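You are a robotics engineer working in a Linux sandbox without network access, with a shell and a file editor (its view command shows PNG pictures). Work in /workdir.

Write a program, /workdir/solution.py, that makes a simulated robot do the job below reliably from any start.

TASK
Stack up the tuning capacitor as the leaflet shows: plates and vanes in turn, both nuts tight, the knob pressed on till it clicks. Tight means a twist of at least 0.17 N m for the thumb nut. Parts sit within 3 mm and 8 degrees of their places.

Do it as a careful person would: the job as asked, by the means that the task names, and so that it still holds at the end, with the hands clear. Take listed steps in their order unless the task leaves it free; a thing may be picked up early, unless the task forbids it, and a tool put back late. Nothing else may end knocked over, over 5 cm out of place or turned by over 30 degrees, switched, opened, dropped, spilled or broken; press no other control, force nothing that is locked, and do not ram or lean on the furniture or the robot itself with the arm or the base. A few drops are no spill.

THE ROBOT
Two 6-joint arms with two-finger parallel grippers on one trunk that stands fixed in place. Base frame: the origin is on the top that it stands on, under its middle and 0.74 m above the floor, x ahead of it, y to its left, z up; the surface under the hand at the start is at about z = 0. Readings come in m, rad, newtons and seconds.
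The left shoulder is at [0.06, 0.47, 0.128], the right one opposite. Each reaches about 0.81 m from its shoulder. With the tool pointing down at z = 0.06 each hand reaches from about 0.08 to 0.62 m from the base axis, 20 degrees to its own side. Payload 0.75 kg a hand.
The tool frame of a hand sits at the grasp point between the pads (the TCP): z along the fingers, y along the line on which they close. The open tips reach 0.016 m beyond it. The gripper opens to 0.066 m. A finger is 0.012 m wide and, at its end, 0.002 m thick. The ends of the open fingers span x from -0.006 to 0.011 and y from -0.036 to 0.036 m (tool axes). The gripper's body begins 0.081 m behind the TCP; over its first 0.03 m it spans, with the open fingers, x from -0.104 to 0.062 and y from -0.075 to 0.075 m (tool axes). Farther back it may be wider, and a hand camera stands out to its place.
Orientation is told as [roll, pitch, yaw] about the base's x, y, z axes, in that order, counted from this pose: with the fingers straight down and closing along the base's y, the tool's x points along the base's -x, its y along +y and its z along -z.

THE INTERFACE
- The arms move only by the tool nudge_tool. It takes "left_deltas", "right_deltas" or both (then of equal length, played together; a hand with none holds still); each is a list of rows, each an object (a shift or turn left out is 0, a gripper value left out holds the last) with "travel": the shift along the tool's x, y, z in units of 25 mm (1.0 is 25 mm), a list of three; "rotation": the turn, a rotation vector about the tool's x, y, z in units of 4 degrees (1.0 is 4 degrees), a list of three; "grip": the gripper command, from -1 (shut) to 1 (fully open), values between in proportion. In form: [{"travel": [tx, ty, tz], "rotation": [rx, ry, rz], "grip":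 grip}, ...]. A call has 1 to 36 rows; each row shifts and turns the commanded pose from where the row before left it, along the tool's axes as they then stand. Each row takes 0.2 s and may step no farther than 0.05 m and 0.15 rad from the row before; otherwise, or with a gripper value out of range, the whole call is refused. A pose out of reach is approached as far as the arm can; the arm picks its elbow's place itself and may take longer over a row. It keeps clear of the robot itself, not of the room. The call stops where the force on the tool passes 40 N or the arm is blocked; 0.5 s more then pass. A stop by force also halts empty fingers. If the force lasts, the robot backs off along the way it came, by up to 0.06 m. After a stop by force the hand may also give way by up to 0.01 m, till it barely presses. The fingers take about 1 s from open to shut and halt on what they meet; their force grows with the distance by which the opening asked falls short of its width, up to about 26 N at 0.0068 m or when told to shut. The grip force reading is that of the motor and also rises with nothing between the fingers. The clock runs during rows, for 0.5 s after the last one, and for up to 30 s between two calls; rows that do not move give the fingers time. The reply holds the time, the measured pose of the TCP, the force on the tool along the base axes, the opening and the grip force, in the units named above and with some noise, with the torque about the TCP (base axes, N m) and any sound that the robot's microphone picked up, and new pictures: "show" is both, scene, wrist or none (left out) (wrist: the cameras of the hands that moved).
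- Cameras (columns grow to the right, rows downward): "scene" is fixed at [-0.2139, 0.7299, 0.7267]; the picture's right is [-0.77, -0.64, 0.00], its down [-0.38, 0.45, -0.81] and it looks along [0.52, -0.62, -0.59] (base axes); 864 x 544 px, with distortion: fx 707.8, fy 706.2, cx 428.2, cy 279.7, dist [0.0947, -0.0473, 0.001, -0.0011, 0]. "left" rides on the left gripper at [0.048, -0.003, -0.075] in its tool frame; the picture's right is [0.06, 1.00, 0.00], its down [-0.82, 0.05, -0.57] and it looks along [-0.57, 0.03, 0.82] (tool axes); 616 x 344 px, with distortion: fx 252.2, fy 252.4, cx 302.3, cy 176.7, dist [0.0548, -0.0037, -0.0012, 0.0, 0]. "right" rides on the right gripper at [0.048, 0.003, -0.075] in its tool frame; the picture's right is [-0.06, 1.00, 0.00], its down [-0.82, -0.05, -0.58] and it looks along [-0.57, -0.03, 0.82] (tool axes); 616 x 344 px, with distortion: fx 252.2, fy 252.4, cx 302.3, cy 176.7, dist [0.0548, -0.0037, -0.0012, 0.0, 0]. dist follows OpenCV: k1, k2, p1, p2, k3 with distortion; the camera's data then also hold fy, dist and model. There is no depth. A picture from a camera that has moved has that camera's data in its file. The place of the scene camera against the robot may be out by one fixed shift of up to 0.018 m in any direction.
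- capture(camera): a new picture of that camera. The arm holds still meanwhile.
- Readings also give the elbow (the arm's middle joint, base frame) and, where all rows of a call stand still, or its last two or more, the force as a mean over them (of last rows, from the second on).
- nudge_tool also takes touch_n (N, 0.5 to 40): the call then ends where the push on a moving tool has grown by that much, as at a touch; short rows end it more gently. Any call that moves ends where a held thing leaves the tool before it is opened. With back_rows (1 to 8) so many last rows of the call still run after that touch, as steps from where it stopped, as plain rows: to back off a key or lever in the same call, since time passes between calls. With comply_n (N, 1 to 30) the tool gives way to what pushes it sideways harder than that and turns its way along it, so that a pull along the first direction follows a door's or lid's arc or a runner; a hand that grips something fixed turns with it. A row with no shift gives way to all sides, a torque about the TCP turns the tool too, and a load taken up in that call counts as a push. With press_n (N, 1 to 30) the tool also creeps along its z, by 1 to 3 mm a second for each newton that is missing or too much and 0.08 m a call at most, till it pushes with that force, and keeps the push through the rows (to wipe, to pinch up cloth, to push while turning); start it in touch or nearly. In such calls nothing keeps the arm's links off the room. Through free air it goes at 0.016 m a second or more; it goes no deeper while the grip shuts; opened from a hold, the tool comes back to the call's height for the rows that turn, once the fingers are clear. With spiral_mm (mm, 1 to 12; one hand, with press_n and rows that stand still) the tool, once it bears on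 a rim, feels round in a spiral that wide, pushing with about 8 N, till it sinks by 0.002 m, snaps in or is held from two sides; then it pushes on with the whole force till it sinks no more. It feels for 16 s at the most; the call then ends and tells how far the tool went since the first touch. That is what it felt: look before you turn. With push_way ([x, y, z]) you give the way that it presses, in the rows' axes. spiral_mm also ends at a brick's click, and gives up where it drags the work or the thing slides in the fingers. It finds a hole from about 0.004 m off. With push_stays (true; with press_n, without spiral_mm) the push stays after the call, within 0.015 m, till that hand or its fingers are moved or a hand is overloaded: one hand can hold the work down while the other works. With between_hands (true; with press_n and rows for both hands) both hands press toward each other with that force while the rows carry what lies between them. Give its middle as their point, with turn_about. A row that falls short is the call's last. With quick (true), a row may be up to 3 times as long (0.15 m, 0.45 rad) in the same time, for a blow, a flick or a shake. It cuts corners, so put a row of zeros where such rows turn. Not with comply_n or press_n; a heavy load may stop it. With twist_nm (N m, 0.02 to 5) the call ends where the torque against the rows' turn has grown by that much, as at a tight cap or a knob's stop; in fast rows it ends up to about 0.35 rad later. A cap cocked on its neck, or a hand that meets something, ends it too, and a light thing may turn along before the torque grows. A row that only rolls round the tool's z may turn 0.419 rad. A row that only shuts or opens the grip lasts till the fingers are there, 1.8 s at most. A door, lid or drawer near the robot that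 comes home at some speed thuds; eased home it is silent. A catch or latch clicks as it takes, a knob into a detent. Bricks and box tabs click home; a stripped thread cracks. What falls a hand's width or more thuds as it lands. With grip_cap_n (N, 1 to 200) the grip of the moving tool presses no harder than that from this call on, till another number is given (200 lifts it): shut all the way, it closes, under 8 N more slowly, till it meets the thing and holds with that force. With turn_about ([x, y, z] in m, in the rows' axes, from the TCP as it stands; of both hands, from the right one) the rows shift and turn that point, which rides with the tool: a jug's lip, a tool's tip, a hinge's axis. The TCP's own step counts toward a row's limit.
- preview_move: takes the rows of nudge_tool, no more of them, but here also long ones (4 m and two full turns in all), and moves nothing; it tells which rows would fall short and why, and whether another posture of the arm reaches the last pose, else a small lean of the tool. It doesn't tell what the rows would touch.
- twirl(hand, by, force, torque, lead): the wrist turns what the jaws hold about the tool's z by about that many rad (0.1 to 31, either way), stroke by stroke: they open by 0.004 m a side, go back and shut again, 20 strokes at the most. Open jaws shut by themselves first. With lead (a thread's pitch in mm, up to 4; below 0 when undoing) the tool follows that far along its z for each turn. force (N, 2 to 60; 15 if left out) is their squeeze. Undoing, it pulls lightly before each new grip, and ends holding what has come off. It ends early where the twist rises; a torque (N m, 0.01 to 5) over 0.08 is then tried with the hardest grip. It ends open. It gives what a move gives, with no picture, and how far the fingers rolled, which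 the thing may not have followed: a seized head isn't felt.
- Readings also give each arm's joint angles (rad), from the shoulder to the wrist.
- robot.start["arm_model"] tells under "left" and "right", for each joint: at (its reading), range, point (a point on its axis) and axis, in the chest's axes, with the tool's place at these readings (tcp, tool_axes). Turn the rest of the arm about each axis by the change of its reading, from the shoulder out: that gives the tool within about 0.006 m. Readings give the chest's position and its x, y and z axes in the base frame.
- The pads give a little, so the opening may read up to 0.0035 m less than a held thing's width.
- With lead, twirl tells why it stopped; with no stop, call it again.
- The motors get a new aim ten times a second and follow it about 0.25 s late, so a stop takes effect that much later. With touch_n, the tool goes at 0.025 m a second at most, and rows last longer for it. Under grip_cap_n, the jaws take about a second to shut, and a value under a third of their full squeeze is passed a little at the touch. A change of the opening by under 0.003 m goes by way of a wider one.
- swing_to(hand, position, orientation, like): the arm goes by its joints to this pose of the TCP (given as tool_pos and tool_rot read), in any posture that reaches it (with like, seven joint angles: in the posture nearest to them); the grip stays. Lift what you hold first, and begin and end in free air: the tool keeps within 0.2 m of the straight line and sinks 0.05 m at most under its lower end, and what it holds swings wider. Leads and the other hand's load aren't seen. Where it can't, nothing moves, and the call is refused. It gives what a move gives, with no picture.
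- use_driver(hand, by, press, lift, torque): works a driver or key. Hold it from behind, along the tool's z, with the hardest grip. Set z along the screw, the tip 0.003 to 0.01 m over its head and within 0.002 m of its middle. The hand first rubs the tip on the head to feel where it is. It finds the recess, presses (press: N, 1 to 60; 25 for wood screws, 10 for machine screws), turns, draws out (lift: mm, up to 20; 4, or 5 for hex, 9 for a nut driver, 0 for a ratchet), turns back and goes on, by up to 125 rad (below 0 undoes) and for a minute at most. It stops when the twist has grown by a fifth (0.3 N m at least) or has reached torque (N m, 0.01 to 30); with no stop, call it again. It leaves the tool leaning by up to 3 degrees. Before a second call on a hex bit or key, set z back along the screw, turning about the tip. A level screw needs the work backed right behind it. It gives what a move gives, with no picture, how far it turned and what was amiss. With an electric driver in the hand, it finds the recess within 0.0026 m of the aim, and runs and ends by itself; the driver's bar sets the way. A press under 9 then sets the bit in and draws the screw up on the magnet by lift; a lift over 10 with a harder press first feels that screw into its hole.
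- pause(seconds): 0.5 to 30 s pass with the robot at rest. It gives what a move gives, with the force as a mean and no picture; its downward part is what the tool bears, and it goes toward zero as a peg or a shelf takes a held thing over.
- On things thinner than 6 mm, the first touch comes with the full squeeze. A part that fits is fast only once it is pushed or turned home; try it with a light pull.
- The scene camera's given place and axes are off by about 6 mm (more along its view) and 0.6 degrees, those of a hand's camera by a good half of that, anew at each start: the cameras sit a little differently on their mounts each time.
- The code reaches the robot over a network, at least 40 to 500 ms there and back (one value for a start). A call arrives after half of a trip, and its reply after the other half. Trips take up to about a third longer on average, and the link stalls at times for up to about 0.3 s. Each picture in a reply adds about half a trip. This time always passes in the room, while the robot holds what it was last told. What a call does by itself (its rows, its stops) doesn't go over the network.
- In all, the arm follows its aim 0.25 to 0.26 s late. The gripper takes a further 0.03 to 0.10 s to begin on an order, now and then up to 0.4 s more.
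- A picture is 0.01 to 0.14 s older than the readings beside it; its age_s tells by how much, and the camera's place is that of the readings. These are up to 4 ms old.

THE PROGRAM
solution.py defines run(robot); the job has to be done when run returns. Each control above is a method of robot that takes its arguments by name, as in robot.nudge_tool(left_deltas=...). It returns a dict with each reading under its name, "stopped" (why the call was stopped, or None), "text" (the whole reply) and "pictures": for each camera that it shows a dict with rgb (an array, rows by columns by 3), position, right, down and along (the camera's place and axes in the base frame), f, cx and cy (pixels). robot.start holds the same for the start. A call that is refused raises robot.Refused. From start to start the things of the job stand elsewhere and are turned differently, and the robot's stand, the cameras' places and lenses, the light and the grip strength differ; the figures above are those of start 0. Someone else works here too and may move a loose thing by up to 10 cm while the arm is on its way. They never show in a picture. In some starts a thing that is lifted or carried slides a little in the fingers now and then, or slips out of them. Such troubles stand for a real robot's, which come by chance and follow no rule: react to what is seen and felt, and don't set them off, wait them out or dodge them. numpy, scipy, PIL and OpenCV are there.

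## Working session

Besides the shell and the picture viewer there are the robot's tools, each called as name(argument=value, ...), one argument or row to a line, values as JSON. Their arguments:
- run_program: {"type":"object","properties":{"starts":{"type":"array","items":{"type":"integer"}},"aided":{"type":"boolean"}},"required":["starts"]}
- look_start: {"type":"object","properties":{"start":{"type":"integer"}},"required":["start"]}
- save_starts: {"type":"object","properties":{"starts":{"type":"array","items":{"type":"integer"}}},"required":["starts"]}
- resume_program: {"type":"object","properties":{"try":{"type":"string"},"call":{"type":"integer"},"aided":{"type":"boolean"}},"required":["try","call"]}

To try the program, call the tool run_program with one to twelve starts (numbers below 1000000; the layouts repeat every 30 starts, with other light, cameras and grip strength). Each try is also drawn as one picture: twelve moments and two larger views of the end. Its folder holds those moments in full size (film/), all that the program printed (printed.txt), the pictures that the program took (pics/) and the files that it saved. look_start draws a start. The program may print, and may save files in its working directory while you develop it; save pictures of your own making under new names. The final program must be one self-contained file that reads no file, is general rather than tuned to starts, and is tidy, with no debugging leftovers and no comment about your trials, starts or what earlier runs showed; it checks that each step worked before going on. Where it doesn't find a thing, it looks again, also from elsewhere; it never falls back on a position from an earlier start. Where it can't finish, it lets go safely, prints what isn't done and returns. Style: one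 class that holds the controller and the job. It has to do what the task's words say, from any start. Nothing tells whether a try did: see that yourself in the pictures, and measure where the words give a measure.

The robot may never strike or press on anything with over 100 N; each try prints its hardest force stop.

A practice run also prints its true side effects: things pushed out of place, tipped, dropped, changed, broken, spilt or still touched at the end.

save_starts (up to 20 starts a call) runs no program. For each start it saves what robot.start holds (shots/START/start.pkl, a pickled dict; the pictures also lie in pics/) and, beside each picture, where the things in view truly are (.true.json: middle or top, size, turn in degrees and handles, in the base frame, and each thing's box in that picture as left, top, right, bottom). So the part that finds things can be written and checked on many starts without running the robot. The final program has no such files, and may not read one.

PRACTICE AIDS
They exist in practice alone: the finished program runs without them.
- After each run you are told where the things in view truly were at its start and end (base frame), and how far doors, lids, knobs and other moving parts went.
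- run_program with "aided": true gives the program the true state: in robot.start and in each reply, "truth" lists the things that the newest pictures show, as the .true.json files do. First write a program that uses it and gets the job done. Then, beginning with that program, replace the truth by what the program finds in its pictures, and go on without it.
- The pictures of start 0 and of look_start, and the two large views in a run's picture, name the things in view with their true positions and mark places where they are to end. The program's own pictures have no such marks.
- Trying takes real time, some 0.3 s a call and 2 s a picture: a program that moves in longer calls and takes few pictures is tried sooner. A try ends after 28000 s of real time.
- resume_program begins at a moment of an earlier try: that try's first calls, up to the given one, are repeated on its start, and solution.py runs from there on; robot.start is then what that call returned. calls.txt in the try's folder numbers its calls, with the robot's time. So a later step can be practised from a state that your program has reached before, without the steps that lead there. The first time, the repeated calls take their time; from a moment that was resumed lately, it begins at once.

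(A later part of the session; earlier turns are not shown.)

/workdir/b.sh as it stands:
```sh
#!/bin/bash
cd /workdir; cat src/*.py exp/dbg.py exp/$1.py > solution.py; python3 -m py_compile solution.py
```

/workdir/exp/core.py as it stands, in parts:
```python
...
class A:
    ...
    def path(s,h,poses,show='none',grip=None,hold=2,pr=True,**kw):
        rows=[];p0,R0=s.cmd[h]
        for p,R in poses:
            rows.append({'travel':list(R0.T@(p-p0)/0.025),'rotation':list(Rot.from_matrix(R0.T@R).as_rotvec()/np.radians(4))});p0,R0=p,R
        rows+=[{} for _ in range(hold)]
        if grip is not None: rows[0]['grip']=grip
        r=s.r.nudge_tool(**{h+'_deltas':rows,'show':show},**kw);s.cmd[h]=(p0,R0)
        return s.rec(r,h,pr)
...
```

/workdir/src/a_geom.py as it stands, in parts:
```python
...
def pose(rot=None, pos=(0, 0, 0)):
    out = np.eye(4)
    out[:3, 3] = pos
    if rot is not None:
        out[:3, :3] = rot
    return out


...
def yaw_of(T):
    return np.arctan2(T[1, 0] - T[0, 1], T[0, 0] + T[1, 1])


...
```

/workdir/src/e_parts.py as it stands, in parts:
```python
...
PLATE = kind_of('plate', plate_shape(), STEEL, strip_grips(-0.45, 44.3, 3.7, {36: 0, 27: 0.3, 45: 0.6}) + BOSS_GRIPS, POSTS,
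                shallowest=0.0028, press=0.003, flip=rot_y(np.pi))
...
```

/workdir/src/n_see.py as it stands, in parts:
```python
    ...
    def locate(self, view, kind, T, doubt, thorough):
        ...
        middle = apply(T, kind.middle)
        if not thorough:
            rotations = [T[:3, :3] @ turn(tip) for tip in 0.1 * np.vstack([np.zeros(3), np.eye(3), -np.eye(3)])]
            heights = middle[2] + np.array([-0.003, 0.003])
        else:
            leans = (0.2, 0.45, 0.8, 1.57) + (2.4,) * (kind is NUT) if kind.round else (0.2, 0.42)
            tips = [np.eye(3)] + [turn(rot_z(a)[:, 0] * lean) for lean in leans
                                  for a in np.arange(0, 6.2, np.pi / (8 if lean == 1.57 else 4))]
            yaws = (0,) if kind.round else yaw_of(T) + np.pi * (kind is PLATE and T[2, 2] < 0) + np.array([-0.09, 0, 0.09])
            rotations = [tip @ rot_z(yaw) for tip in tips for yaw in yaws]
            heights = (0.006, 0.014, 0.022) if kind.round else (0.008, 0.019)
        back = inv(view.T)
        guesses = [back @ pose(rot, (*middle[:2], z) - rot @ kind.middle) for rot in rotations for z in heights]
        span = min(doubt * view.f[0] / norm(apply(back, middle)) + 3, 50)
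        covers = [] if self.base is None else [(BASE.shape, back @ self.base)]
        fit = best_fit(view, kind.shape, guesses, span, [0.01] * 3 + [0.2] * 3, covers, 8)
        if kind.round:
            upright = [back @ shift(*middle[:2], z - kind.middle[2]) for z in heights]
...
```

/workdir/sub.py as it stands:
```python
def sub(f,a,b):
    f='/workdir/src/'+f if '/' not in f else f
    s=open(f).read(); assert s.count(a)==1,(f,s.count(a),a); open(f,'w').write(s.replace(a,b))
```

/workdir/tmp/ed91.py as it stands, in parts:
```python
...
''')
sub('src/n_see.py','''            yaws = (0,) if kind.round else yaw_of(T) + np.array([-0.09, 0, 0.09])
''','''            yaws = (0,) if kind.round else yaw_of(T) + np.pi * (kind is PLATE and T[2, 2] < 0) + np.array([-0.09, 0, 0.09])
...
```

```bash
cd /workdir && cat > tmp/ed92.py <<'EOF'
import sys; sys.path.insert(0,'.')
from sub import sub
sub('src/n_see.py', """            yaws = (0,) if kind.round else yaw_of(T) + np.pi * (kind is PLATE and T[2, 2] < 0) + np.array([-0.09, 0, 0.09])
""", """            yaws = (0,) if kind.round else yaw_of(T if T[2, 2] > 0 else T @ pose(kind.flip)) + np.array([-0.09, 0, 0.09])
""")
EOF
python3 tmp/ed92.py; cat src/m_motion.py src/p_mount.py
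```

```text
# ---------------------------------------------------------------- the controller and the job

OPEN, ASTRIDE = 0.066, 0.042
SLIP_LEVER = 0.0048  # the twist that surely gets through to a nut, per newton of grip


class CapacitorJob:
    def __init__(self, robot):
        self.robot = robot
        self.arms = [self.new_arm('left', (-1, 1, 1, -1, 1, -1)), self.new_arm('right', (1, 1, 1, 1, 1, 1))]
        self.reply, self.sounds = None, ''
        self.note(robot.start)
        self.sightings, self.marks = [], []
        self.base, self.base_fresh, self.base_placed = None, False, None
        self.leaflet = None
        self.back_wall, self.side_wall, self.table_edge = 0.68, -0.6, 0.6
        self.mat = np.zeros(GRID.shape[:2], bool)
        self.parts, self.spares, self.lost, self.stack = [], [], [], []
        self.log = []  #dbg

    def new_arm(self, hand, signs):
        start = self.robot.start
        shoulder = np.add(start['chest position'], start['arm_model'][hand]['point'][1])
        seat = inv(read_pose(start, hand)) @ view_of(start['pictures'][hand]).T
        q = inverse(shoulder, read_pose(start, hand))
        return Record(hand=hand, shoulder=shoulder, signs=np.array(signs), side=np.sign(shoulder[1]), seat=seat,
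                      seat_score=0.0, errors=np.zeros(21), q=q, aim=q, aim_known=False, width=0.0, strength=15.0, load=None)

    # ------------------------------------------------------------ moving

    def note(self, reply):
        self.reply = reply
        self.sounds += str(reply.get('heard') or '')
        for arm in self.arms:
            angles = np.delete(reply[arm.hand + '_joint angles'], 2) * arm.signs
            finer = inverse(arm.shoulder, read_pose(reply, arm.hand))
            arm.q = finer if finer is not None and np.abs(finer - angles).max() < 0.02 else angles
            arm.width = reply[arm.hand + '_grip_width']
            arm.strength = max(arm.strength, reply[arm.hand + '_grasp_force'])
        if reply['stopped']: self.say('STOPPED', reply['stopped'])  #dbg
        return reply

    def swing(self, arm, q):
        """Swings to the joint angles q, which also makes the commanded pose known again."""
        aim = q - DROOP * weight_torques(q)
        T = forward(arm.shoulder, aim)
        try:
            self.note(self.robot.swing_to(hand=arm.hand, position=T[:3, 3].tolist(),
                                          orientation=Rotation.from_matrix(T[:3, :3] @ DOWN).as_euler('xyz').tolist(),
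                                          like=np.insert(aim * arm.signs, 2, 0).tolist()))
        except self.robot.Refused:
            self.say('SWING REFUSED')  #dbg
            return
        arm.aim_known = not self.reply['stopped']
        arm.aim = aim if arm.aim_known else arm.q

    def play(self, arm, rows, aim, grip, **options):
        """Runs rows that bring the motors' aim to these joint angles; tells whether the arm went unhindered."""
        if grip is not None:
            rows[0] = {**rows[0], 'grip': float(np.clip(2 * grip / OPEN - 1, -1, 1))}
        for first in range(0, len(rows), 36):
            chosen = options if first + 36 >= len(rows) else {k: v for k, v in options.items() if k != 'show'}
            self.note(self.robot.nudge_tool(**{arm.hand + '_deltas': rows[first:first + 36]}, **chosen))
            if self.reply['stopped'] or 'out of reach' in self.reply['text']:
                if not self.reply['stopped']: self.say('SHORT', [line for line in self.reply['text'].split('\n') if 'out of reach' in line])  #dbg
                arm.aim, arm.aim_known = arm.q, False
                if arm.load is not None and 'left the tool' in (self.reply['stopped'] or ''):
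                    self.give_up_load(arm)
                return False
        arm.aim, arm.aim_known = (arm.q, False) if 'press_n' in options else (aim, arm.aim_known)
        return True

    def send(self, arm, aims, stride=0.04, still=1, grip=None, **options):
        """Leads the motors' aim through these joint angles."""
        path = [arm.aim]
        for aim in aims:
            path += joint_steps(arm.shoulder, path[-1], aim, stride, min(0.135, 5 * stride))
        path += path[-1:] * still
        return self.play(arm, rows_between([forward(arm.shoulder, q) for q in path]), path[-1], grip, **options)

    def roll(self, arm, to, grip=None, step=0.4, **options):
        """Sets the grip, if given, and then rolls the hand about its fingers to this angle of the last joint."""
        count = int(abs(to - arm.aim[5]) / step) + 1
        rows = [{'travel': [0, 0, 0]}] * (grip is not None) + [{'rotation': [0, 0, float(to - arm.aim[5]) / count / (4 * DEG)]}] * count
        return self.play(arm, rows, np.r_[arm.aim[:5], to], grip, **options)

    def move(self, arm, readings, **options):
        """Goes through these joint readings, aiming beyond each for the joints' sag and friction."""
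        aims, before = [], arm.q
        for q in readings:
            aims.append(q - DROOP * weight_torques(q) + LAG * np.clip((q - before) / 0.002, -1, 1))
            before = q
        return self.send(arm, aims, **options)

    def slide(self, arm, start, end, step=0.01, **options):
        """Moves the tool along the straight line between two poses, as far as that is in reach."""
        count = int(np.ceil(norm(end[:3, 3] - start[:3, 3]) / step + 1e-9))
        readings = [readings_for(arm, between(start, end, share)) for share in np.arange(1, count + 1) / count]
        return self.move(arm, [q for q in readings if q is not None] or [arm.q], **options)

    def retreat(self, arm, end, **options):
        return self.slide(arm, true_tool(arm, arm.q), end, **options)

    def settle(self, arm, q, points, tolerance):
        """Comes down onto the readings q again and again till the tool's points lie within tolerance in x and y."""
        wanted = apply(true_tool(arm, q), points)
        aim = q - DROOP * weight_torques(q) + LAG
        for attempt in range(12):
            back = aim - LAG - (0.012, 0.025, 0.02, 0.025, 0.025, 0.025)
            if not self.send(arm, [back, back, aim], stride=0.012):
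                return False
            miss = apply(true_tool(arm, arm.q), points) - wanted
            if np.linalg.norm(miss[:, :2], axis=1).max() < tolerance * (1 + 0.08 * attempt) and abs(miss[0, 2]) < 0.004:
                break
            aim = aim + (q - arm.q) / (attempt + 1.3)
        self.say('settle', attempt + 1, miss.ravel() * 1e3)  #dbg
        return True

    def can_follow(self, arm, readings):
        """Whether the controller, which keeps clear of the robot's own body, would go through these readings."""
        rows = rows_between([forward(arm.shoulder, q) for q in (arm.aim, *readings)])
        return 'fall short' not in self.robot.preview_move(**{arm.hand + '_deltas': rows})['text']

    def set_grip(self, arm, width):
        return self.send(arm, [], still=2, grip=width)

    # ------------------------------------------------------------ keeping clear

    def beyond_room(self, points, with_base=True):
        """How far each point is from the walls, the leaflet, the mast and the capacitor."""
        gaps = [self.back_wall - points[:, 0], points[:, 1] - self.side_wall,
                beyond_column(points, (0, 0), 0.04, 2.0), beyond_column(points, (0, 0), 0.056, 0.075)]
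        if self.leaflet is not None:
            gaps.append(beyond_leaflet(points, self.leaflet))
        if with_base and self.base is not None:
            gaps.append(beyond_base(points, self.base))
        return np.min(gaps, 0)

    def clearance(self, arm, q, width=OPEN, load=None, with_base=True):
        """The least gap between the arm, with what it carries, and what it must not touch; the wrist always minds the base."""
        T = true_tool(arm, q)
        hand = hand_spheres(width)
        if load is not None:
            carried = apply(load.T, load.kind.points[::12])
            hand = np.vstack([hand, np.c_[carried, np.full(len(carried), 0.003)]])
        centres, radii = apply(T, hand[:, :3]), hand[:, 3]
        links = link_spheres(arm, q)
        room = self.beyond_room(centres, with_base)
        room[12:16] = self.beyond_room(centres[12:16])
        own = np.minimum.reduce([beyond_column(centres, arm.shoulder, 0.102, 0.077),
                                 beyond_column(apply(forward(arm.shoulder, q), hand[:, :3]), arm.shoulder, 0.11, 0.083),
                                 beyond_column(centres, arm.shoulder, 0.055, 0.15),
                                 beyond_rod(centres, arm.shoulder, links[-1, :3], 0.02)])
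        return min((np.minimum(room, own) - radii).min(),
                   (self.beyond_room(links[:, :3]) - links[:, 3]).min(),
                   (centres[8:16, 2] - radii[8:16]).min() - 0.02)

    def route(self, arm, goal, wary):
        """Joint readings to pass through on the way to goal: the first of several ways that is clear enough."""
        def raised(q):
            T = true_tool(arm, q)
            rise = max(0.0, 0.165 - T[2, 3])
            above = readings_for(arm, shift(z=rise) @ T)
            return q - (0, rise / max(0.4, norm(T[:3, 3] - arm.shoulder)), 0, 0, 0, 0) if above is None else above

        def drawn_in(q, roll):
            return np.array([q[0], -0.1, 1.7, 0, 1.54, roll])

        def margin(q):
            height = true_tool(arm, q)[2, 3] - (0.05 if arm.load is None else 0.07)
            return min(self.clearance(arm, q, max(arm.width, 0.03), arm.load), height)

        a, b = arm.q, goal
        inner = [drawn_in(a, a[5]), drawn_in(b, b[5])]
        ways = [[], [raised(a), raised(b)], [raised(a), inner[0], raised(b)], [raised(a), inner[1], raised(b)],
                inner, [raised(a), *inner, raised(b)], [raised(a), inner[0], drawn_in(b, a[5]), inner[1], raised(b)]]
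        ways = ways[5:] if wary else ways
        enough = min(0.025, margin(a), margin(b)) - 0.003
        margins = []
        for way in ways:
            stops = [a, *way, b]
            margins.append(min((margin(q) for one, other in zip(stops, stops[1:])
                                for q in joint_steps(arm.shoulder, one, other, 0.025, 0.2)), default=enough))
            if margins[-1] >= enough:
                break
        if max(margins) < enough: self.say('TIGHT ROUTE', enough, margins)  #dbg
        return [*ways[int(np.argmax(margins))], b]

    def travel(self, arm, goal, **options):
        """Goes to the readings goal; if it meets something on the way, it tries once more, drawn in and high up."""
        for wary in (False, True):
            if not arm.aim_known:
                self.swing(arm, arm.q)
            if self.move(arm, self.route(arm, goal, wary), **options):
                return True
        return False

    def rise(self, arm, height, **options):
        """Draws the hand straight up till its fingertips are at this height."""
        T = true_tool(arm, arm.q)
        if not arm.aim_known:
            self.swing(arm, arm.q)
        return self.slide(arm, T, shift(z=max(0.005, height + TIP - T[2, 3])) @ T, **options)

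    def park(self, arm):
        home = np.array([-0.2 * arm.side, -0.3, 1.7, 0, 1.74, np.clip(arm.q[5], -1, 1)])
        if np.abs(arm.q - home).max() > 0.08:
            self.travel(arm, home, still=0)

    def make_way(self, arm):
        for other in self.arms:
            if other is not arm:
                self.park(other)

    # ------------------------------------------------------------ putting parts on

    def thread(self, arm, step):
        """Gets the carried part started on its pins and gives its seat as this arm sees it; else puts it down."""
        load, kind = arm.load, step.kind
        rise, angle, base = step.mouth - step.seat[2, 3], None, None

        def tool_at(height):
            return seat @ shift(z=rise + height) @ inv(load.T)

        for attempt in range(7):
            mounting = self.mounting(arm, step, load.T, load.width)
            if mounting is None:
                break
            if attempt == 0:
                angle = mounting.angle
                seat = self.base @ step.seat @ pose(rot_z(angle))
                high = readings_for(arm, tool_at(0.03))
                self.travel(arm, readings_for(arm, tool_at(0.012)) - (0, 0.035, 0, 0, 0, 0) if high is None else high, still=0)
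            self.retreat(arm, tool_at(0.011), still=2, show='wrist')
            view = self.check_load(arm, 0.002)
            if view is None:
                return None
            below = self.base_below(view)
            if below is None and base is None:
                below = self.base_beside(arm, tool_at(0.04))
                self.retreat(arm, tool_at(0.011))
            base = base if below is None else below
            if base is None and not self.base_fresh:
                self.put_down(arm, [apply(self.base, corner) for corner in itertools.product((-0.08, 0.08), (-0.08, 0.08), [0])])
                self.find_base_again()
                return None
            seat = (self.base if base is None else base) @ step.seat @ pose(rot_z(angle))
            aside = shift(*(0.0009 * (attempt > 1) * rot_z(2.4 * attempt)[:, 0]))
            q = readings_for(arm, aside @ tool_at(0))
            if q is None:
                break
            dip = np.array([0, 1 / norm(tool_at(0)[:2, 3] - arm.shoulder[:2]), 0, 0, 0, 0])
            self.settle(arm, q - 0.006 * dip, apply(load.T, kind.holes), kind.aim_within / 2)
            before = load.T
            self.say('over', self.offsets(arm, seat @ shift(z=rise)))  #dbg
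            self.send(arm, [arm.aim + kind.plunge * dip], stride=0.003, still=2, show='wrist')
            if self.check_load(arm, 0.002) is None:
                return None
            holes = apply(inv(seat @ shift(z=rise)) @ true_tool(arm, arm.q) @ load.T, kind.holes)
            tipped = norm(np.cross(before[:3, 2], load.T[:3, 2]))
            self.say('plunged', self.offsets(arm, seat @ shift(z=rise)), tipped, self.reply[arm.hand + '_force'])  #dbg
            if holes[:, 2].max() < -kind.started and tipped < 0.06 + 0.06 * kind.round:
                return seat
            self.send(arm, [arm.aim - (kind.plunge + 0.018) * dip], stride=0.005, still=0)
        self.put_down(arm, taker=self.nearest_arm(step, arm))
        return None

    def nearest_arm(self, step, preferred):
        """The preferred arm if the seat of this step is well within its reach, else the nearer one."""
        def distance(arm):
            return np.linalg.norm(apply(self.base @ step.seat, step.kind.holes * 0.75)[:, :2] - arm.shoulder[:2], axis=1).min()

        return preferred if distance(preferred) < 0.55 else min(self.arms, key=distance)

    def offsets(self, arm, T):  #dbg
        return (apply(inv(T) @ true_tool(arm, arm.q) @ arm.load.T, arm.load.kind.holes) - arm.load.kind.holes).ravel() * 1e3  #dbg

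    def lower(self, arm, step, seat):
        """Lets a started part down to its seat, in stages; where it catches, it is eased up and turned a little."""
        def height():
            return apply(inv(seat) @ true_tool(arm, arm.q) @ arm.load.T, step.kind.holes)[:, 2].mean()

        def go(a, b, yaw, **options):
            return self.slide(arm, *(seat @ flat(0, 0, yaw, z) @ inv(arm.load.T) for z in (a, b)), step=0.006, **options)

        goals = [-0.002]
        if step.kind is VANE and step.seat[2, 3] < SQUARE_TOP - 0.015 and height() > SQUARE_TOP - step.seat[2, 3] - 0.005:
            goals.insert(0, SQUARE_TOP - 0.011 - step.seat[2, 3])
        for goal in goals:
            for yaw in np.array([0, 0, 0.06, -0.06, 0.12, -0.12]) * (step.kind is VANE):
                go(height(), goal, yaw)
                self.say('lowered', goal, self.offsets(arm, seat), self.reply[arm.hand + '_force'])  #dbg
                if height() < max(goal, 0) + 0.0065 or step.kind is KNOB:
                    break
                go(height(), height() + 0.006, yaw, still=2)
                self.inspect_load(self.look(arm), 0.002)
        if step.kind is KNOB and not self.clicked():
            self.send(arm, [], still=8, press_n=11)

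    def widest_opening(self, T, width):
        pins = apply(self.base, PINS)
        return width + max((0.016, 0.012, 0.009), key=lambda more: min(hand_gap(T, width + more, pins), 0.002) + more / 10)

    def release(self, arm):
        """Opens as wide as the pins allow and draws the hand up."""
        load, arm.load = arm.load, None
        if not arm.aim_known:
            self.swing(arm, arm.q)
        self.set_grip(arm, self.widest_opening(true_tool(arm, arm.q), load.width))
        self.rise(arm, SHAFT_TOP + 0.028, still=0)

    def on_pins(self, view, step):
        """The fit of a step's part on its pins, relative to its seat; None if nothing like it is there."""
        base, kind = self.base_below(view), step.kind
        seat = inv(view.T) @ (self.base if base is None else base) @ step.seat
        heights = np.arange(0, step.mouth + 0.004 - step.seat[2, 3], 0.003)
        fits = [fit_shape(view, kind.shape, seat @ shift(z=z), (0.0006, 0.0006, 0.003, 0.04, 0.04, 0.05), (3, 2, 1.5)) for z in heights]
        if kind is VANE:
            fits += [fit_shape(view, kind.shape, seat @ flat(0, 0, yaw, z), (0.0006, 0.0006, 0.003, 0.04, 0.04, 0.1))
                     for yaw in (-0.3, -0.15, 0.15, 0.3) for z in heights[np.abs(heights + step.seat[2, 3] - SQUARE_TOP) < 0.006]]
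        fit = max(fits, key=lambda fit: fit.score)
        self.say('SEAT', kind.name, fit.score, fit.count, twist_of(inv(seat) @ fit.T) * 1e3, colour_merit(view, kind, view.T @ fit.T), [round(f.score, 2) for f in fits])  #dbg
        if fit.score < (0.45 if kind.round else 0.53) or fit.count < 20 or colour_merit(view, kind, view.T @ fit.T) < 0.4 - 1.6 * fit.score:
            return None
        T = inv(seat) @ fit.T
        home = (apply(T, kind.holes)[:, 2].max() < (0.0045 if kind.round else 0.0028) and tilt_of(T) < 0.11
                and (kind.round or abs(yaw_of(T)) < 0.11))
        return Record(T=T, score=fit.score, home=home)

    def check_seat(self, arm, step):
        """How a step's part sits on its pins: as the hand over it sees it, and from other sides if that is unclear."""
        seen = [self.on_pins(self.look(arm, grip=OPEN), step)]
        if seen[0] is None or seen[0].score < 0.6 or not seen[0].home:
            seen += [self.on_pins(view, step) for view in self.look_around(apply(self.base, step.seat[:3, 3]), 0.19, 2)]
        return max((fit for fit in seen if fit is not None), key=lambda fit: fit.score, default=None)

    def reseat(self, arm, step, held, seen):
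        """Takes hold again of a part that hangs on its pins, in the grip that it came in, and lowers it anew."""
        goal = self.base @ step.seat @ seen.T @ inv(held.T)
        above = shift(z=SHAFT_TOP + 0.028 + TIP - goal[2, 3]) @ goal
        if readings_for(arm, goal) is None or readings_for(arm, above) is None:
            return
        self.make_way(arm)
        self.travel(arm, readings_for(arm, above), grip=self.widest_opening(goal, held.width))
        self.slide(arm, above, goal, step=0.007)
        self.set_grip(arm, 0)
        arm.load = held
        if abs(arm.width - held.width) < 0.004 and self.inspect_load(self.look(arm), 0.004):
            self.lower(arm, step, self.base @ step.seat @ pose(rot_z(yaw_of(seen.T) * step.kind.round)))
        self.release(arm)

    # ------------------------------------------------------------ the nuts and the knob

    def astride(self, arm, step, height, heading=None, seat=None):
        """Readings with the hand upright over a step's seat and its tips at height; heading counts from the base's x."""
        seat = self.base @ step.seat if seat is None else seat
        poses = [seat @ pose(rot_z(a) @ DOWN, (0, 0, height + TIP)) @ shift(x=-0.002 * (heading is not None))
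                 for a in (np.arange(6) if heading is None else (heading, heading + np.pi))]
        readings = [q for q in (readings_for(arm, T) for T in poses) if q is not None]
        return min(readings, key=lambda q: abs(q[5]) - 20 * min(self.clearance(arm, q, ASTRIDE, None, False), 0.02), default=None)

    def twist(self, arm, to, torque, step, **options):
        """Shuts the fingers on a nut and rolls them to this angle; tells whether the twist grew by torque on the way."""
        self.roll(arm, to, 0, step, twist_nm=torque, **options, **self.dbg_show)
        return 'torque' in (self.reply['stopped'] or '')

    def regrip(self, arm, q):
        """Lets go of a nut, centres the open hand on it and only then rolls to the readings q."""
        self.set_grip(arm, ASTRIDE)
        self.swing(arm, arm.q)
        self.move(arm, [np.r_[q[:5], arm.q[5]] - (0, 0.008, 0, 0, 0, 0), q - (0, 0.008, 0, 0, 0, 0), q], stride=0.03)

    def stands_fast(self, arm, q):
        """Whether a nut withstands a slow twist of nearly as much as the fingers can pass on by friction."""
        self.regrip(arm, q)
        self.set_grip(arm, 0)
        fast = self.twist(arm, arm.aim[5] + 0.7, SLIP_LEVER * arm.strength, 0.08)
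        self.say('fast', fast, arm.q[5] - q[5], arm.strength, self.reply[arm.hand + '_wrist_torque'], self.nut_truth(self.step))  #dbg
        return fast and arm.width > 0.02

    def run_down(self, arm, q, turns):
        """Spins a nut down its post in long strokes, for these turns and on till it stands fast; tells whether it does."""
        low, high = (max(a for a in np.arange(0, 2.76, 0.25)
                         if all(self.clearance(arm, np.r_[q[:5], side * b], ASTRIDE, None, False) > 0.005 for b in np.arange(0.25, a + 0.1, 0.25)))
                     for side in (-1, 1))
        done = 0.0
        for stroke in range(int(4 + 7 * (turns + 3) / max(low + high, 1))):
            off = norm((true_tool(arm, arm.q) - true_tool(arm, q))[:3, 3])
            if off > 0.0025 or not arm.aim_known:
                self.set_grip(arm, ASTRIDE)
                if not arm.aim_known:
                    self.swing(arm, arm.q)
                self.move(arm, [np.r_[q[:5], arm.q[5]]], stride=0.004)
            self.roll(arm, -low, ASTRIDE)
            stiff = self.twist(arm, high, 0.25 if done + (low + high) / (2 * np.pi) < turns else SLIP_LEVER * arm.strength, 0.4)
            done += (arm.q[5] + low) / (2 * np.pi)
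            self.say('stroke', done, off * 1e3, arm.width, self.reply[arm.hand + '_wrist_torque'], self.reply[arm.hand + '_grasp_force'], self.nut_truth(self.step))  #dbg
            if arm.width < 0.02:
                return False
            if done > turns + 1.4 * (not stiff):
                if self.stands_fast(arm, np.r_[q[:5], np.clip(arm.q[5], -low, max(-low, high - 0.7))]):
                    return True
                if done > turns + 3:
                    break
        return False

    def twist_tight(self, arm, q):
        """Twists a seated nut on in short strokes, with the fingertips pressing the stack together."""
        for stroke in range(3):
            self.regrip(arm, q)
            self.set_grip(arm, 0.03)
            self.send(arm, [], still=8, press_n=6)
            stiff = self.twist(arm, arm.aim[5] + 1.0, 0.27, 0.12, press_n=6)
            self.say('twist', not stiff, arm.q[5] - q[5], arm.width, self.reply[arm.hand + '_wrist_torque'], self.nut_truth(self.step))  #dbg
            if stiff and stroke > 0:
                break

    def tighten(self, arm, step, seat, turns=5.6):
        """Screws down the nut that the hand is at, and lets go of it; tells whether it is tight."""
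        arm.load, tight = None, False
        self.step = step  #dbg
        over, across = self.astride(arm, step, 0.005, seat=seat), self.astride(arm, step, 0.004, 0.7, seat)
        if over is not None and across is not None:
            self.run_down(arm, over, turns)
            if arm.width > 0.02:
                self.twist_tight(arm, across)
                tight = self.stands_fast(arm, across)
        self.set_grip(arm, ASTRIDE)
        self.rise(arm, SHAFT_TOP + 0.028, still=0)
        return tight

    def retighten(self, arm, step, turns):
        """Goes back to a nut that is on its post and screws it further down; tells whether it is tight."""
        above, over = (self.astride(arm, step, height) for height in (0.045, 0.005))
        if above is None or over is None:
            return False
        self.make_way(arm)
        base = self.base_below(self.look(arm, above, grip=ASTRIDE))
        return self.tighten(arm, step, (self.base if base is None else base) @ step.seat, turns)

    def clicked(self):
        return max(self.sounds.rfind('snap'), self.sounds.rfind('click')) > self.sounds.rfind('pop')

    def press_knob(self, arm, step):
        """Pushes the knob on with the shut fingers, harder each time, till it clicks."""
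        above, onto = (self.astride(arm, step, height, 0.0) for height in (0.05, 0.03))
        if above is None or onto is None:
            return
        self.make_way(arm)
        self.travel(arm, above, grip=0.008)
        self.move(arm, [onto], stride=0.006)
        for force in (10, 18, 28):
            self.send(arm, [], still=10, press_n=force)
            if self.clicked():
                break
        self.rise(arm, SHAFT_TOP + 0.03, still=0)
```

```bash
cd /workdir && ./b.sh full
```

```text
(no output)
```

run_program(
  starts=[122,130,133,149,137,140,131,148],
)

```text
start 122: the program ran to its end; ended at 1168 s after 443 calls; force stops 0; side effects: none; picture: runs/029_start122/film.png
truly, at the start (base frame, m): capacitor base middle [0.378, 0.003, 0.051], turned -164.0 degrees; notched plate middle [0.337, 0.329, 0.02], turned -88.0 degrees; notched plate middle [0.167, 0.362, 0.006], turned -93.0 degrees; notched plate middle [0.279, 0.122, 0.006], turned 1.0 degrees; notched plate middle [0.429, 0.383, 0.019], turned 134.0 degrees; ceramic end plate middle [0.296, 0.217, 0.02], turned 12.0 degrees; brass vane middle [0.373, -0.148, 0.015], turned -1.0 degrees; brass vane middle [0.321, -0.386, 0.016], turned 97.0 degrees; brass vane middle [0.195, -0.042, 0.006], turned 77.0 degrees; brass vane middle [0.406, -0.376, 0.015], turned -4.0 degrees; red collar middle [0.347, -0.231, 0.014], turned 176.0 degrees; thumb nut middle [0.509, -0.258, 0.008], turned -61.0 degrees; thumb nut middle [0.149, 0.116, 0.007], turned -134.0 degrees; fluted black knob middle [0.154, -0.306, 0.01], turned -81.0 degrees; vane board middle [0.36, -0.266, 0.005], turned -90.0 degrees; plate board middle [0.343, 0.289, 0.008], turned -86.0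 degrees
truly, at the end (base frame, m): capacitor base middle [0.272, -0.008, 0.051], turned -163.0 degrees; notched plate middle [0.277, -0.021, 0.029], turned -163.0 degrees; notched plate middle [0.277, -0.021, 0.064], turned -163.0 degrees; notched plate middle [0.277, -0.021, 0.053], turned -163.0 degrees; notched plate middle [0.277, -0.021, 0.041], turned -163.0 degrees; ceramic end plate middle [0.273, -0.009, 0.074], turned -163.0 degrees; brass vane middle [0.255, 0.0, 0.029], turned -165.0 degrees; brass vane middle [0.256, -0.001, 0.041], turned -163.0 degrees; brass vane middle [0.255, -0.001, 0.053], turned -163.0 degrees; brass vane middle [0.255, -0.001, 0.064], turned -163.0 degrees; red collar middle [0.269, 0.003, 0.083], turned -168.0 degrees; thumb nut middle [0.231, -0.036, 0.085], turned 58.0 degrees; thumb nut middle [0.322, -0.008, 0.085], turned 90.0 degrees; fluted black knob middle [0.269, 0.003, 0.1], turned -123.0 degrees; blue plug middle [0.246, -0.432, 0.007], turned -90.0 degrees; blue test lead middle [0.37, -0.46, 0.003]
The capacitor is stacked, both nuts are tight and the knob has clicked.

start 130: the program ran to its end; ended at 1498 s after 528 calls; force stops 0; side effects: none; picture: runs/029_start130/film.png
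truly, at the start (base frame, m): capacitor base middle [0.358, -0.115, 0.051], turned 151.0 degrees; notched plate middle [0.217, 0.254, 0.01], turned -89.0 degrees; notched plate middle [0.25, 0.106, 0.02], turned -140.0 degrees; notched plate middle [0.417, 0.027, 0.009], turned -11.0 degrees; notched plate middle [0.491, 0.309, 0.01], turned 13.0 degrees; ceramic end plate middle [0.451, 0.161, 0.02], turned 159.0 degrees; brass vane middle [0.35, -0.284, 0.015], turned 149.0 degrees; brass vane middle [0.462, -0.312, 0.015], turned -144.0 degrees; brass vane middle [0.144, -0.052, 0.006], turned -10.0 degrees; brass vane middle [0.154, -0.344, 0.006], turned 68.0 degrees; red collar middle [0.207, -0.167, 0.005], turned 58.0 degrees; thumb nut middle [0.365, -0.384, 0.016], turned -103.0 degrees; thumb nut middle [0.598, -0.392, 0.007], turned 154.0 degrees; fluted black knob middle [0.35, -0.495, 0.015], turned -8.0 degrees; red test lead middle [0.369, 0.48, 0.003]; vane board middle [0.37, -0.36, 0.005], turned -90.0 degrees
truly, at the end (base frame, m): capacitor base middle [0.287, -0.043, 0.051], turned 153.0 degrees; notched plate middle [0.28, -0.055, 0.053], turned 153.0 degrees; notched plate middle [0.281, -0.056, 0.029], turned 153.0 degrees; notched plate middle [0.281, -0.056, 0.064], turned 153.0 degrees; notched plate middle [0.28, -0.055, 0.041], turned 153.0 degrees; ceramic end plate middle [0.287, -0.044, 0.074], turned 153.0 degrees; brass vane middle [0.28, -0.026, 0.053], turned 153.0 degrees; brass vane middle [0.28, -0.026, 0.064], turned 153.0 degrees; red collar middle [0.292, -0.032, 0.083], turned 143.0 degrees; thumb nut middle [0.323, -0.078, 0.085], turned 118.0 degrees; thumb nut middle [0.238, -0.034, 0.085], turned 86.0 degrees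; fluted black knob middle [0.292, -0.033, 0.1], turned 76.0 degrees; yellow plug middle [0.246, 0.397, 0.007], turned -90.0 degrees; red plug middle [0.256, 0.453, 0.007], turned -90.0 degrees; vane board middle [0.37, -0.36, 0.005], turned -90.0 degrees; yellow test lead middle [0.37, 0.37, 0.003]
The capacitor is stacked, both nuts are tight and the knob has clicked.

start 133: the program ran to its end; ended at 1240 s after 448 calls; force stops 0; side effects: none; picture: runs/029_start133/film.png
truly, at the start (base frame, m): capacitor base middle [0.35, 0.005, 0.051], turned -90.0 degrees; notched plate middle [0.412, 0.436, 0.008], turned -21.0 degrees; notched plate middle [0.182, 0.064, 0.006], turned -175.0 degrees; notched plate middle [0.201, 0.149, 0.01], turned -24.0 degrees; notched plate middle [0.277, 0.356, 0.019], turned 5.0 degrees; ceramic end plate middle [0.385, 0.167, 0.02], turned 123.0 degrees; brass vane middle [0.471, -0.12, 0.007], turned -133.0 degrees; brass vane middle [0.219, -0.207, 0.01], turned 87.0 degrees; brass vane middle [0.318, -0.301, 0.015], turned -86.0 degrees; brass vane middle [0.048, -0.29, 0.006], turned -135.0 degrees; red collar middle [0.377, -0.123, 0.005], turned 41.0 degrees; thumb nut middle [0.168, -0.042, 0.007], turned -137.0 degrees; thumb nut middle [0.2, -0.133, 0.007], turned 78.0 degrees; fluted black knob middle [0.272, -0.127, 0.015], turned -15.0 degrees; vane board middle [0.37, -0.26, 0.005], turned -90.0 degrees; plate board middle [0.37, 0.27, 0.008], turned -90.0 degrees
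truly, at the end (base frame, m): capacitor base middle [0.35, -0.002, 0.051], turned -89.0 degrees; notched plate middle [0.364, -0.002, 0.029], turned -89.0 degrees; notched plate middle [0.363, -0.002, 0.064], turned -89.0 degrees; notched plate middle [0.363, -0.003, 0.053], turned -89.0 degrees; notched plate middle [0.363, -0.003, 0.041], turned -89.0 degrees; ceramic end plate middle [0.35, -0.002, 0.074], turned -89.0 degrees; brass vane middle [0.338, -0.017, 0.041], turned -89.0 degrees; brass vane middle [0.338, -0.017, 0.064], turned -89.0 degrees; brass vane middle [0.338, -0.016, 0.029], turned -88.0 degrees; brass vane middle [0.338, -0.016, 0.053], turned -89.0 degrees; red collar middle [0.338, -0.003, 0.083], turned 31.0 degrees; thumb nut middle [0.363, 0.046, 0.085], turned 68.0 degrees; thumb nut middle [0.365, -0.05, 0.085], turned -46.0 degrees; fluted black knob middle [0.338, -0.002, 0.1], turned 42.0 degrees; blue plug middle [0.246, -0.432, 0.007], turned -90.0 degrees; blue test lead middle [0.37, -0.46, 0.003]
The capacitor is stacked, both nuts are tight and the knob has clicked.

start 149: the program ran to its end; ended at 1144 s after 430 calls; force stops 0; side effects: none; picture: runs/029_start149/film.png
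truly, at the start (base frame, m): capacitor base middle [0.149, 0.034, 0.051], turned 73.0 degrees; notched plate middle [0.283, 0.427, 0.019], turned -31.0 degrees; notched plate middle [0.306, -0.006, 0.006], turned -143.0 degrees; notched plate middle [0.177, 0.228, 0.016], turned 14.0 degrees; notched plate middle [0.458, 0.448, 0.012], turned 130.0 degrees; ceramic end plate middle [0.355, 0.261, 0.019], turned -95.0 degrees; brass vane middle [0.399, 0.124, 0.006], turned 114.0 degrees; brass vane middle [0.502, -0.237, 0.006], turned -101.0 degrees; brass vane middle [0.284, -0.169, 0.015], turned 152.0 degrees; brass vane middle [0.249, -0.311, 0.015], turned -15.0 degrees; red collar middle [0.36, -0.007, 0.005], turned -40.0 degrees; thumb nut middle [0.394, -0.338, 0.011], turned -172.0 degrees; thumb nut middle [0.146, -0.226, 0.007], turned -42.0 degrees; fluted black knob middle [0.113, -0.121, 0.01], turned 126.0 degrees; vane board middle [0.32, -0.21, 0.005], turned -90.0 degrees; leaflet middle [0.58, 0.055, 0.133], turned -90.0 degrees
truly, at the end (base frame, m): capacitor base middle [0.18, 0.007, 0.051], turned 65.0 degrees; notched plate middle [0.168, 0.014, 0.041], turned 65.0 degrees; notched plate middle [0.168, 0.014, 0.053], turned 65.0 degrees; notched plate middle [0.168, 0.013, 0.029], turned 65.0 degrees; notched plate middle [0.168, 0.013, 0.064], turned 64.0 degrees; ceramic end plate middle [0.179, 0.007, 0.074], turned 65.0 degrees; brass vane middle [0.197, 0.015, 0.041], turned 63.0 degrees; brass vane middle [0.197, 0.015, 0.064], turned 65.0 degrees; brass vane middle [0.197, 0.015, 0.053], turned 62.0 degrees; brass vane middle [0.197, 0.015, 0.029], turned 64.0 degrees; red collar middle [0.191, 0.002, 0.083], turned -3.0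 degrees; thumb nut middle [0.188, 0.057, 0.085], turned 116.0 degrees; thumb nut middle [0.146, -0.03, 0.085], turned -148.0 degrees; fluted black knob middle [0.191, 0.002, 0.1], turned -170.0 degrees; blue test lead middle [0.319, -0.41, 0.003]; plate board middle [0.326, 0.32, 0.008], turned -90.0 degrees
The capacitor is stacked, both nuts are tight and the knob has clicked.

start 137: the program ran to its end; ended at 1336 s after 500 calls; force stops 0; side effects: none; picture: runs/029_start137/film.png
truly, at the start (base frame, m): capacitor base middle [0.297, -0.013, 0.051], turned 92.0 degrees; notched plate middle [0.193, 0.36, 0.018], turned -150.0 degrees; notched plate middle [0.336, 0.396, 0.008], turned -152.0 degrees; notched plate middle [0.253, 0.169, 0.015], turned 74.0 degrees; notched plate middle [0.404, 0.272, 0.021], turned 135.0 degrees; ceramic end plate middle [0.132, -0.095, 0.004], turned 130.0 degrees; brass vane middle [0.42, -0.156, 0.006], turned 19.0 degrees; brass vane middle [0.178, -0.29, 0.015], turned 28.0 degrees; brass vane middle [0.286, -0.269, 0.015], turned -90.0 degrees; brass vane middle [0.282, -0.363, 0.015], turned 57.0 degrees; red collar middle [0.258, -0.14, 0.005], turned -7.0 degrees; thumb nut middle [0.169, -0.004, 0.007], turned 104.0 degrees; thumb nut middle [0.406, -0.011, 0.007], turned -76.0 degrees; fluted black knob middle [0.305, -0.167, 0.01], turned 80.0 degrees; vane board middle [0.296, -0.33, 0.005], turned -90.0 degrees; leaflet middle [0.583, -0.118, 0.133], turned -87.0 degrees
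truly, at the end (base frame, m): capacitor base middle [0.296, -0.016, 0.051], turned 90.0 degrees; notched plate middle [0.282, -0.017, 0.064], turned 90.0 degrees; notched plate middle [0.282, -0.016, 0.029], turned 90.0 degrees; notched plate middle [0.282, -0.016, 0.053], turned 90.0 degrees; notched plate middle [0.282, -0.016, 0.041], turned 90.0 degrees; ceramic end plate middle [0.295, -0.016, 0.074], turned 90.0 degrees; brass vane middle [0.308, -0.002, 0.029], turned 90.0 degrees; brass vane middle [0.308, -0.002, 0.041], turned 90.0 degrees; brass vane middle [0.308, -0.002, 0.053], turned 90.0 degrees; brass vane middle [0.308, -0.002, 0.064], turned 90.0 degrees; red collar middle [0.308, -0.017, 0.083], turned 14.0 degrees; thumb nut middle [0.282, -0.065, 0.085], turned -76.0 degrees; thumb nut middle [0.281, 0.031, 0.085], turned -139.0 degrees; fluted black knob middle [0.308, -0.016, 0.1], turned 110.0 degrees; yellow test lead middle [0.319, 0.42, 0.003]; vane board middle [0.296, -0.33, 0.005], turned -90.0 degrees
The capacitor is stacked, both nuts are tight and the knob has clicked.

start 140: the program ran to its end; ended at 1162 s after 416 calls; force stops 1, the hardest at 43 N; side effects: none; picture: runs/029_start140/film.png
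truly, at the start (base frame, m): capacitor base middle [0.213, 0.059, 0.051], turned 30.0 degrees; notched plate middle [0.256, 0.406, 0.022], turned -161.0 degrees; notched plate middle [0.249, 0.32, 0.022], turned 0.0 degrees; notched plate middle [0.286, 0.252, 0.02], turned -10.0 degrees; notched plate middle [0.375, 0.477, 0.012], turned 86.0 degrees; ceramic end plate middle [0.401, 0.279, 0.013], turned 87.0 degrees; brass vane middle [0.321, -0.117, 0.015], turned -18.0 degrees; brass vane middle [0.396, -0.248, 0.015], turned -88.0 degrees; brass vane middle [0.41, 0.074, 0.006], turned -65.0 degrees; brass vane middle [0.296, -0.27, 0.015], turned -169.0 degrees; red collar middle [0.092, -0.234, 0.005], turned -176.0 degrees; thumb nut middle [0.583, -0.204, 0.007], turned 116.0 degrees; thumb nut middle [0.192, -0.079, 0.011], turned -10.0 degrees; fluted black knob middle [0.13, -0.287, 0.01], turned 15.0 degrees; vane board middle [0.303, -0.202, 0.005], turned -88.0 degrees; leaflet middle [0.589, 0.091, 0.133], turned -89.0 degrees
truly, at the end (base frame, m): capacitor base middle [0.213, 0.059, 0.051], turned 30.0 degrees; notched plate middle [0.206, 0.071, 0.053], turned 30.0 degrees; notched plate middle [0.206, 0.071, 0.064], turned 30.0 degrees; notched plate middle [0.206, 0.071, 0.029], turned 30.0 degrees; notched plate middle [0.206, 0.071, 0.041], turned 30.0 degrees; ceramic end plate middle [0.213, 0.06, 0.074], turned 30.0 degrees; brass vane middle [0.232, 0.056, 0.053], turned 30.0 degrees; brass vane middle [0.232, 0.056, 0.064], turned 30.0 degrees; brass vane middle [0.232, 0.055, 0.041], turned 28.0 degrees; red collar middle [0.219, 0.049, 0.083], turned 154.0 degrees; thumb nut middle [0.164, 0.047, 0.085], turned -147.0 degrees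; thumb nut middle [0.247, 0.095, 0.085], turned -141.0 degrees; fluted black knob middle [0.219, 0.049, 0.1], turned 15.0 degrees; blue test lead middle [0.319, -0.41, 0.003]; plate board middle [0.321, 0.32, 0.008], turned -90.0 degrees; blue plug middle [0.196, -0.437, 0.007], turned -90.0 degrees
The capacitor is stacked, both nuts are tight and the knob has clicked.

start 131: the program ran to its end; ended at 2524 s after 713 calls; force stops 0; side effects: none; picture: runs/029_start131/film.png
truly, at the start (base frame, m): capacitor base middle [0.349, -0.072, 0.051], turned -97.0 degrees; notched plate middle [0.414, 0.229, 0.015], turned 87.0 degrees; notched plate middle [0.408, 0.095, 0.009], turned 178.0 degrees; notched plate middle [0.307, 0.134, 0.017], turned 86.0 degrees; notched plate middle [0.44, 0.382, 0.007], turned -175.0 degrees; ceramic end plate middle [0.33, 0.411, 0.01], turned 89.0 degrees; brass vane middle [0.48, -0.104, 0.006], turned 90.0 degrees; brass vane middle [0.476, -0.297, 0.015], turned -14.0 degrees; brass vane middle [0.518, -0.413, 0.012], turned 11.0 degrees; brass vane middle [0.175, -0.078, 0.006], turned 70.0 degrees; red collar middle [0.179, -0.257, 0.005], turned -48.0 degrees; thumb nut middle [0.284, -0.302, 0.016], turned -87.0 degrees; thumb nut middle [0.219, -0.353, 0.012], turned 88.0 degrees; fluted black knob middle [0.278, -0.428, 0.019], turned 30.0 degrees; plate board middle [0.355, 0.234, 0.008], turned -90.0 degrees; vane board middle [0.374, -0.311, 0.005], turned -92.0 degrees
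truly, at the end (base frame, m): capacitor base middle [0.28, -0.035, 0.051], turned -96.0 degrees; notched plate middle [0.294, -0.036, 0.053], turned -96.0 degrees; notched plate middle [0.294, -0.037, 0.041], turned -96.0 degrees; notched plate middle [0.294, -0.037, 0.029], turned -96.0 degrees; notched plate middle [0.294, -0.037, 0.065], turned -96.0 degrees; ceramic end plate middle [0.282, -0.034, 0.074], turned -96.0 degrees; brass vane middle [0.267, -0.047, 0.053], turned -96.0 degrees; brass vane middle [0.267, -0.047, 0.029], turned -96.0 degrees; brass vane middle [0.267, -0.047, 0.065], turned -95.0 degrees; brass vane middle [0.267, -0.047, 0.041], turned -96.0 degrees; red collar middle [0.269, -0.033, 0.083], turned -51.0 degrees; thumb nut middle [0.299, 0.012, 0.085], turned -160.0 degrees; thumb nut middle [0.289, -0.084, 0.085], turned -51.0 degrees; fluted black knob middle [0.268, -0.034, 0.1], turned 113.0 degrees; yellow test lead middle [0.369, 0.421, 0.003]; yellow plug middle [0.246, 0.393, 0.007], turned -90.0 degrees
The capacitor is stacked, both nuts are tight and the knob has clicked.

start 148: the program ran to its end; ended at 1597 s after 536 calls; force stops 0; side effects: none; picture: runs/029_start148/film.png
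truly, at the start (base frame, m): capacitor base middle [0.335, -0.047, 0.051], turned -10.0 degrees; notched plate middle [0.242, 0.375, 0.016], turned 103.0 degrees; notched plate middle [0.226, 0.19, 0.018], turned -155.0 degrees; notched plate middle [0.121, 0.127, 0.006], turned -95.0 degrees; notched plate middle [0.467, 0.31, 0.01], turned 94.0 degrees; ceramic end plate middle [0.394, 0.144, 0.019], turned 115.0 degrees; brass vane middle [0.192, -0.105, 0.006], turned 171.0 degrees; brass vane middle [0.445, -0.433, 0.015], turned -75.0 degrees; brass vane middle [0.255, -0.351, 0.015], turned -136.0 degrees; brass vane middle [0.529, -0.337, 0.006], turned 56.0 degrees; red collar middle [0.366, -0.181, 0.009], turned 0.0 degrees; thumb nut middle [0.187, -0.181, 0.008], turned -144.0 degrees; thumb nut middle [0.332, -0.346, 0.016], turned -155.0 degrees; fluted black knob middle [0.126, -0.258, 0.01], turned -146.0 degrees; leaflet middle [0.583, -0.04, 0.133], turned -93.0 degrees; plate board middle [0.317, 0.232, 0.008], turned -89.0 degrees
truly, at the end (base frame, m): capacitor base middle [0.323, -0.037, 0.051], turned -18.0 degrees; notched plate middle [0.327, -0.025, 0.053], turned -18.0 degrees; notched plate middle [0.327, -0.025, 0.041], turned -18.0 degrees; notched plate middle [0.327, -0.025, 0.029], turned -18.0 degrees; notched plate middle [0.327, -0.025, 0.064], turned -18.0 degrees; ceramic end plate middle [0.322, -0.036, 0.074], turned -18.0 degrees; brass vane middle [0.332, -0.054, 0.064], turned -18.0 degrees; brass vane middle [0.332, -0.054, 0.053], turned -18.0 degrees; brass vane middle [0.332, -0.053, 0.041], turned -18.0 degrees; brass vane middle [0.332, -0.053, 0.029], turned -18.0 degrees; thumb nut middle [0.373, -0.039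, 0.085], turned 34.0 degrees; thumb nut middle [0.281, -0.009, 0.085], turned 99.0 degrees; fluted black knob middle [0.319, -0.049, 0.1], turned -165.0 degrees; yellow test lead middle [0.313, 0.432, 0.003]; blue test lead middle [0.319, -0.51, 0.003]; vane board middle [0.32, -0.311, 0.005], turned -90.0 degrees
The capacitor is stacked, both nuts are tight and the knob has clicked.
```

```bash
cd /workdir && python3 st.py 029_start{122,130,133,149,137,140,131,148}; cp -r src tmp/src_run029; cp solution.py tmp/solution_run029.py
```

```text
029_start122 BccfgDPULLcc| 0pl@63/250:gpo| 1va@80/295:gpo| 2pl@99/342:gpo| 3va@118/387:gpo| 4pl@135/428:gpo| 5va@152/471:g[slip]L+gpo| 6pl@183/538:gD+gpo| 7va@211/603:fgpo| 8en@231/661:gppo| 9co@255/718:gpo| 10th@277/767:gpssssssssossstTo| 11th@357/953:gpsssssssttto| 12kn@418/1116:gpo END 1168s
029_start130 BccfPULLcc| 0pl@50/212:G56+gpo| 1va@75/285:gpo| 2pl@93/326:gpo| 3va@109/373:gpo| 4pl@127/416:gD+gpo| 5va@156/490:gpo| 6pl@173/530:g[slip]L+fgpoooccoooLf+gpo| 7va@260/811:X+gD+gpo| 8en@291/895:gpo| 9co@310/936:L+fgpo| 10th@337/1042:gpsssssssttto| 11th@406/1207:gD+gpsssssssttto| 12kn@489/1406:gD+gpooo END 1498s
029_start133 BccfPULLcc| 0pl@49/238:L+gpo| 1va@72/303:gpo| 2pl@93/351:gpo| 3va@109/392:gpo| 4pl@129/439:gD+gpo| 5va@161/514:gpo| 6pl@182/563:fgpo| 7va@206/646:gpo| 8en@227/700:gpo| 9co@247/747:gpo| 10th@271/804:gpsssssssttto| 11th@338/976:gD+gppsssssssttTo| 12kn@423/1185:gpo END 1240s
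029_start149 B!c!cfPULLcc| 0pl@50/222:gppo!oo| 1va@73/288:gpo| 2pl@91/330:gD+gppo| 3va@127/419:gpo| 4pl@143/454:G55+gpo| 5va@166/517:gpo| 6pl@183/555:gD+gpo| 7va@215/631:gpo| 8en@234/682:gpo| 9co@252/724:gpo| 10th@271/767:gpsssssssssstTo| 11th@332/914:gpssssssssttTo| 12kn@406/1095:gpo END 1144s
029_start137 Bccf| 0pl@31/128:G54+gpD+gpo| 1va@75/266:gpo| 2pl@95/312:gppo| 3va@116/361:gpo| 4pl@134/402:X+gppD+gppo| 5va@177/515:gpo| 6pl@196/559:gD+gpo| 7va@224/627:L+fgpo| 8en@249/699:gpo| 9co@267/741:gpo| 10th@290/793:gpssssssssooostttooo| 11th@376/1016:gD+gD+gpsssssssTTo| 12kn@473/1270:gpooo END 1336s
029_start140 Bccf| 0pl@31/150:gpo| 1va@47/217:gpo| 2pl@65/260:[F]G49+gpo| 3va@90/323:gpo| 4pl@108/368:gpo| 5va@125/415:gpo| 6pl@144/461:g[slip]L+fgpo| 7va@174/548:gpo| 8en@193/594:G64+gppo| 9co@221/664:gpo| 10th@241/712:gpssssssstTo| 11th@306/885:gD+gpsssssssttto| 12kn@381/1082:gD+gpo END 1162s
029_start131 BccfPULLcc| 0pl@50/236:G57+gD+gppo| 1va@90/340:gpo| 2pl@107/386:G55+gpo| 3va@135/471:gpo| 4pl@155/524:gpo| 5va@171/570:gpo| 6pl@189/623:gpo| 7va@211/681:gpo| 8en@229/731:gpo| 9co@246/777:gpo| 10th@267/829:gppsssssssTTo| 11th@332/1004:ffL+fffffL+fffL+ffL+fffffL+ffffgD+gppsssssssstTo| 12kn@687/2452:gpooo END 2524s
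029_start148 BccfPULLcc| 0pl@49/242:gpo| 1va@68/300:gpo| 2pl@84/341:gppo| 3va@108/406:gpo| 4pl@125/448:gppo| 5va@151/515:gpo| 6pl@171/563:gD+g[slip]L+fgpo| 7va@217/694:g[slip]L+fgD[slip]L+ffG65+g+gD+L+fgpo| 8en@317/1047:gpo| 9co@334/1093:gD+gpo| 10th@366/1177:gpsssssssttTo| 11th@429/1342:gD+gpssssssssTTo| 12kn@510/1541:gpo END 1597s
```

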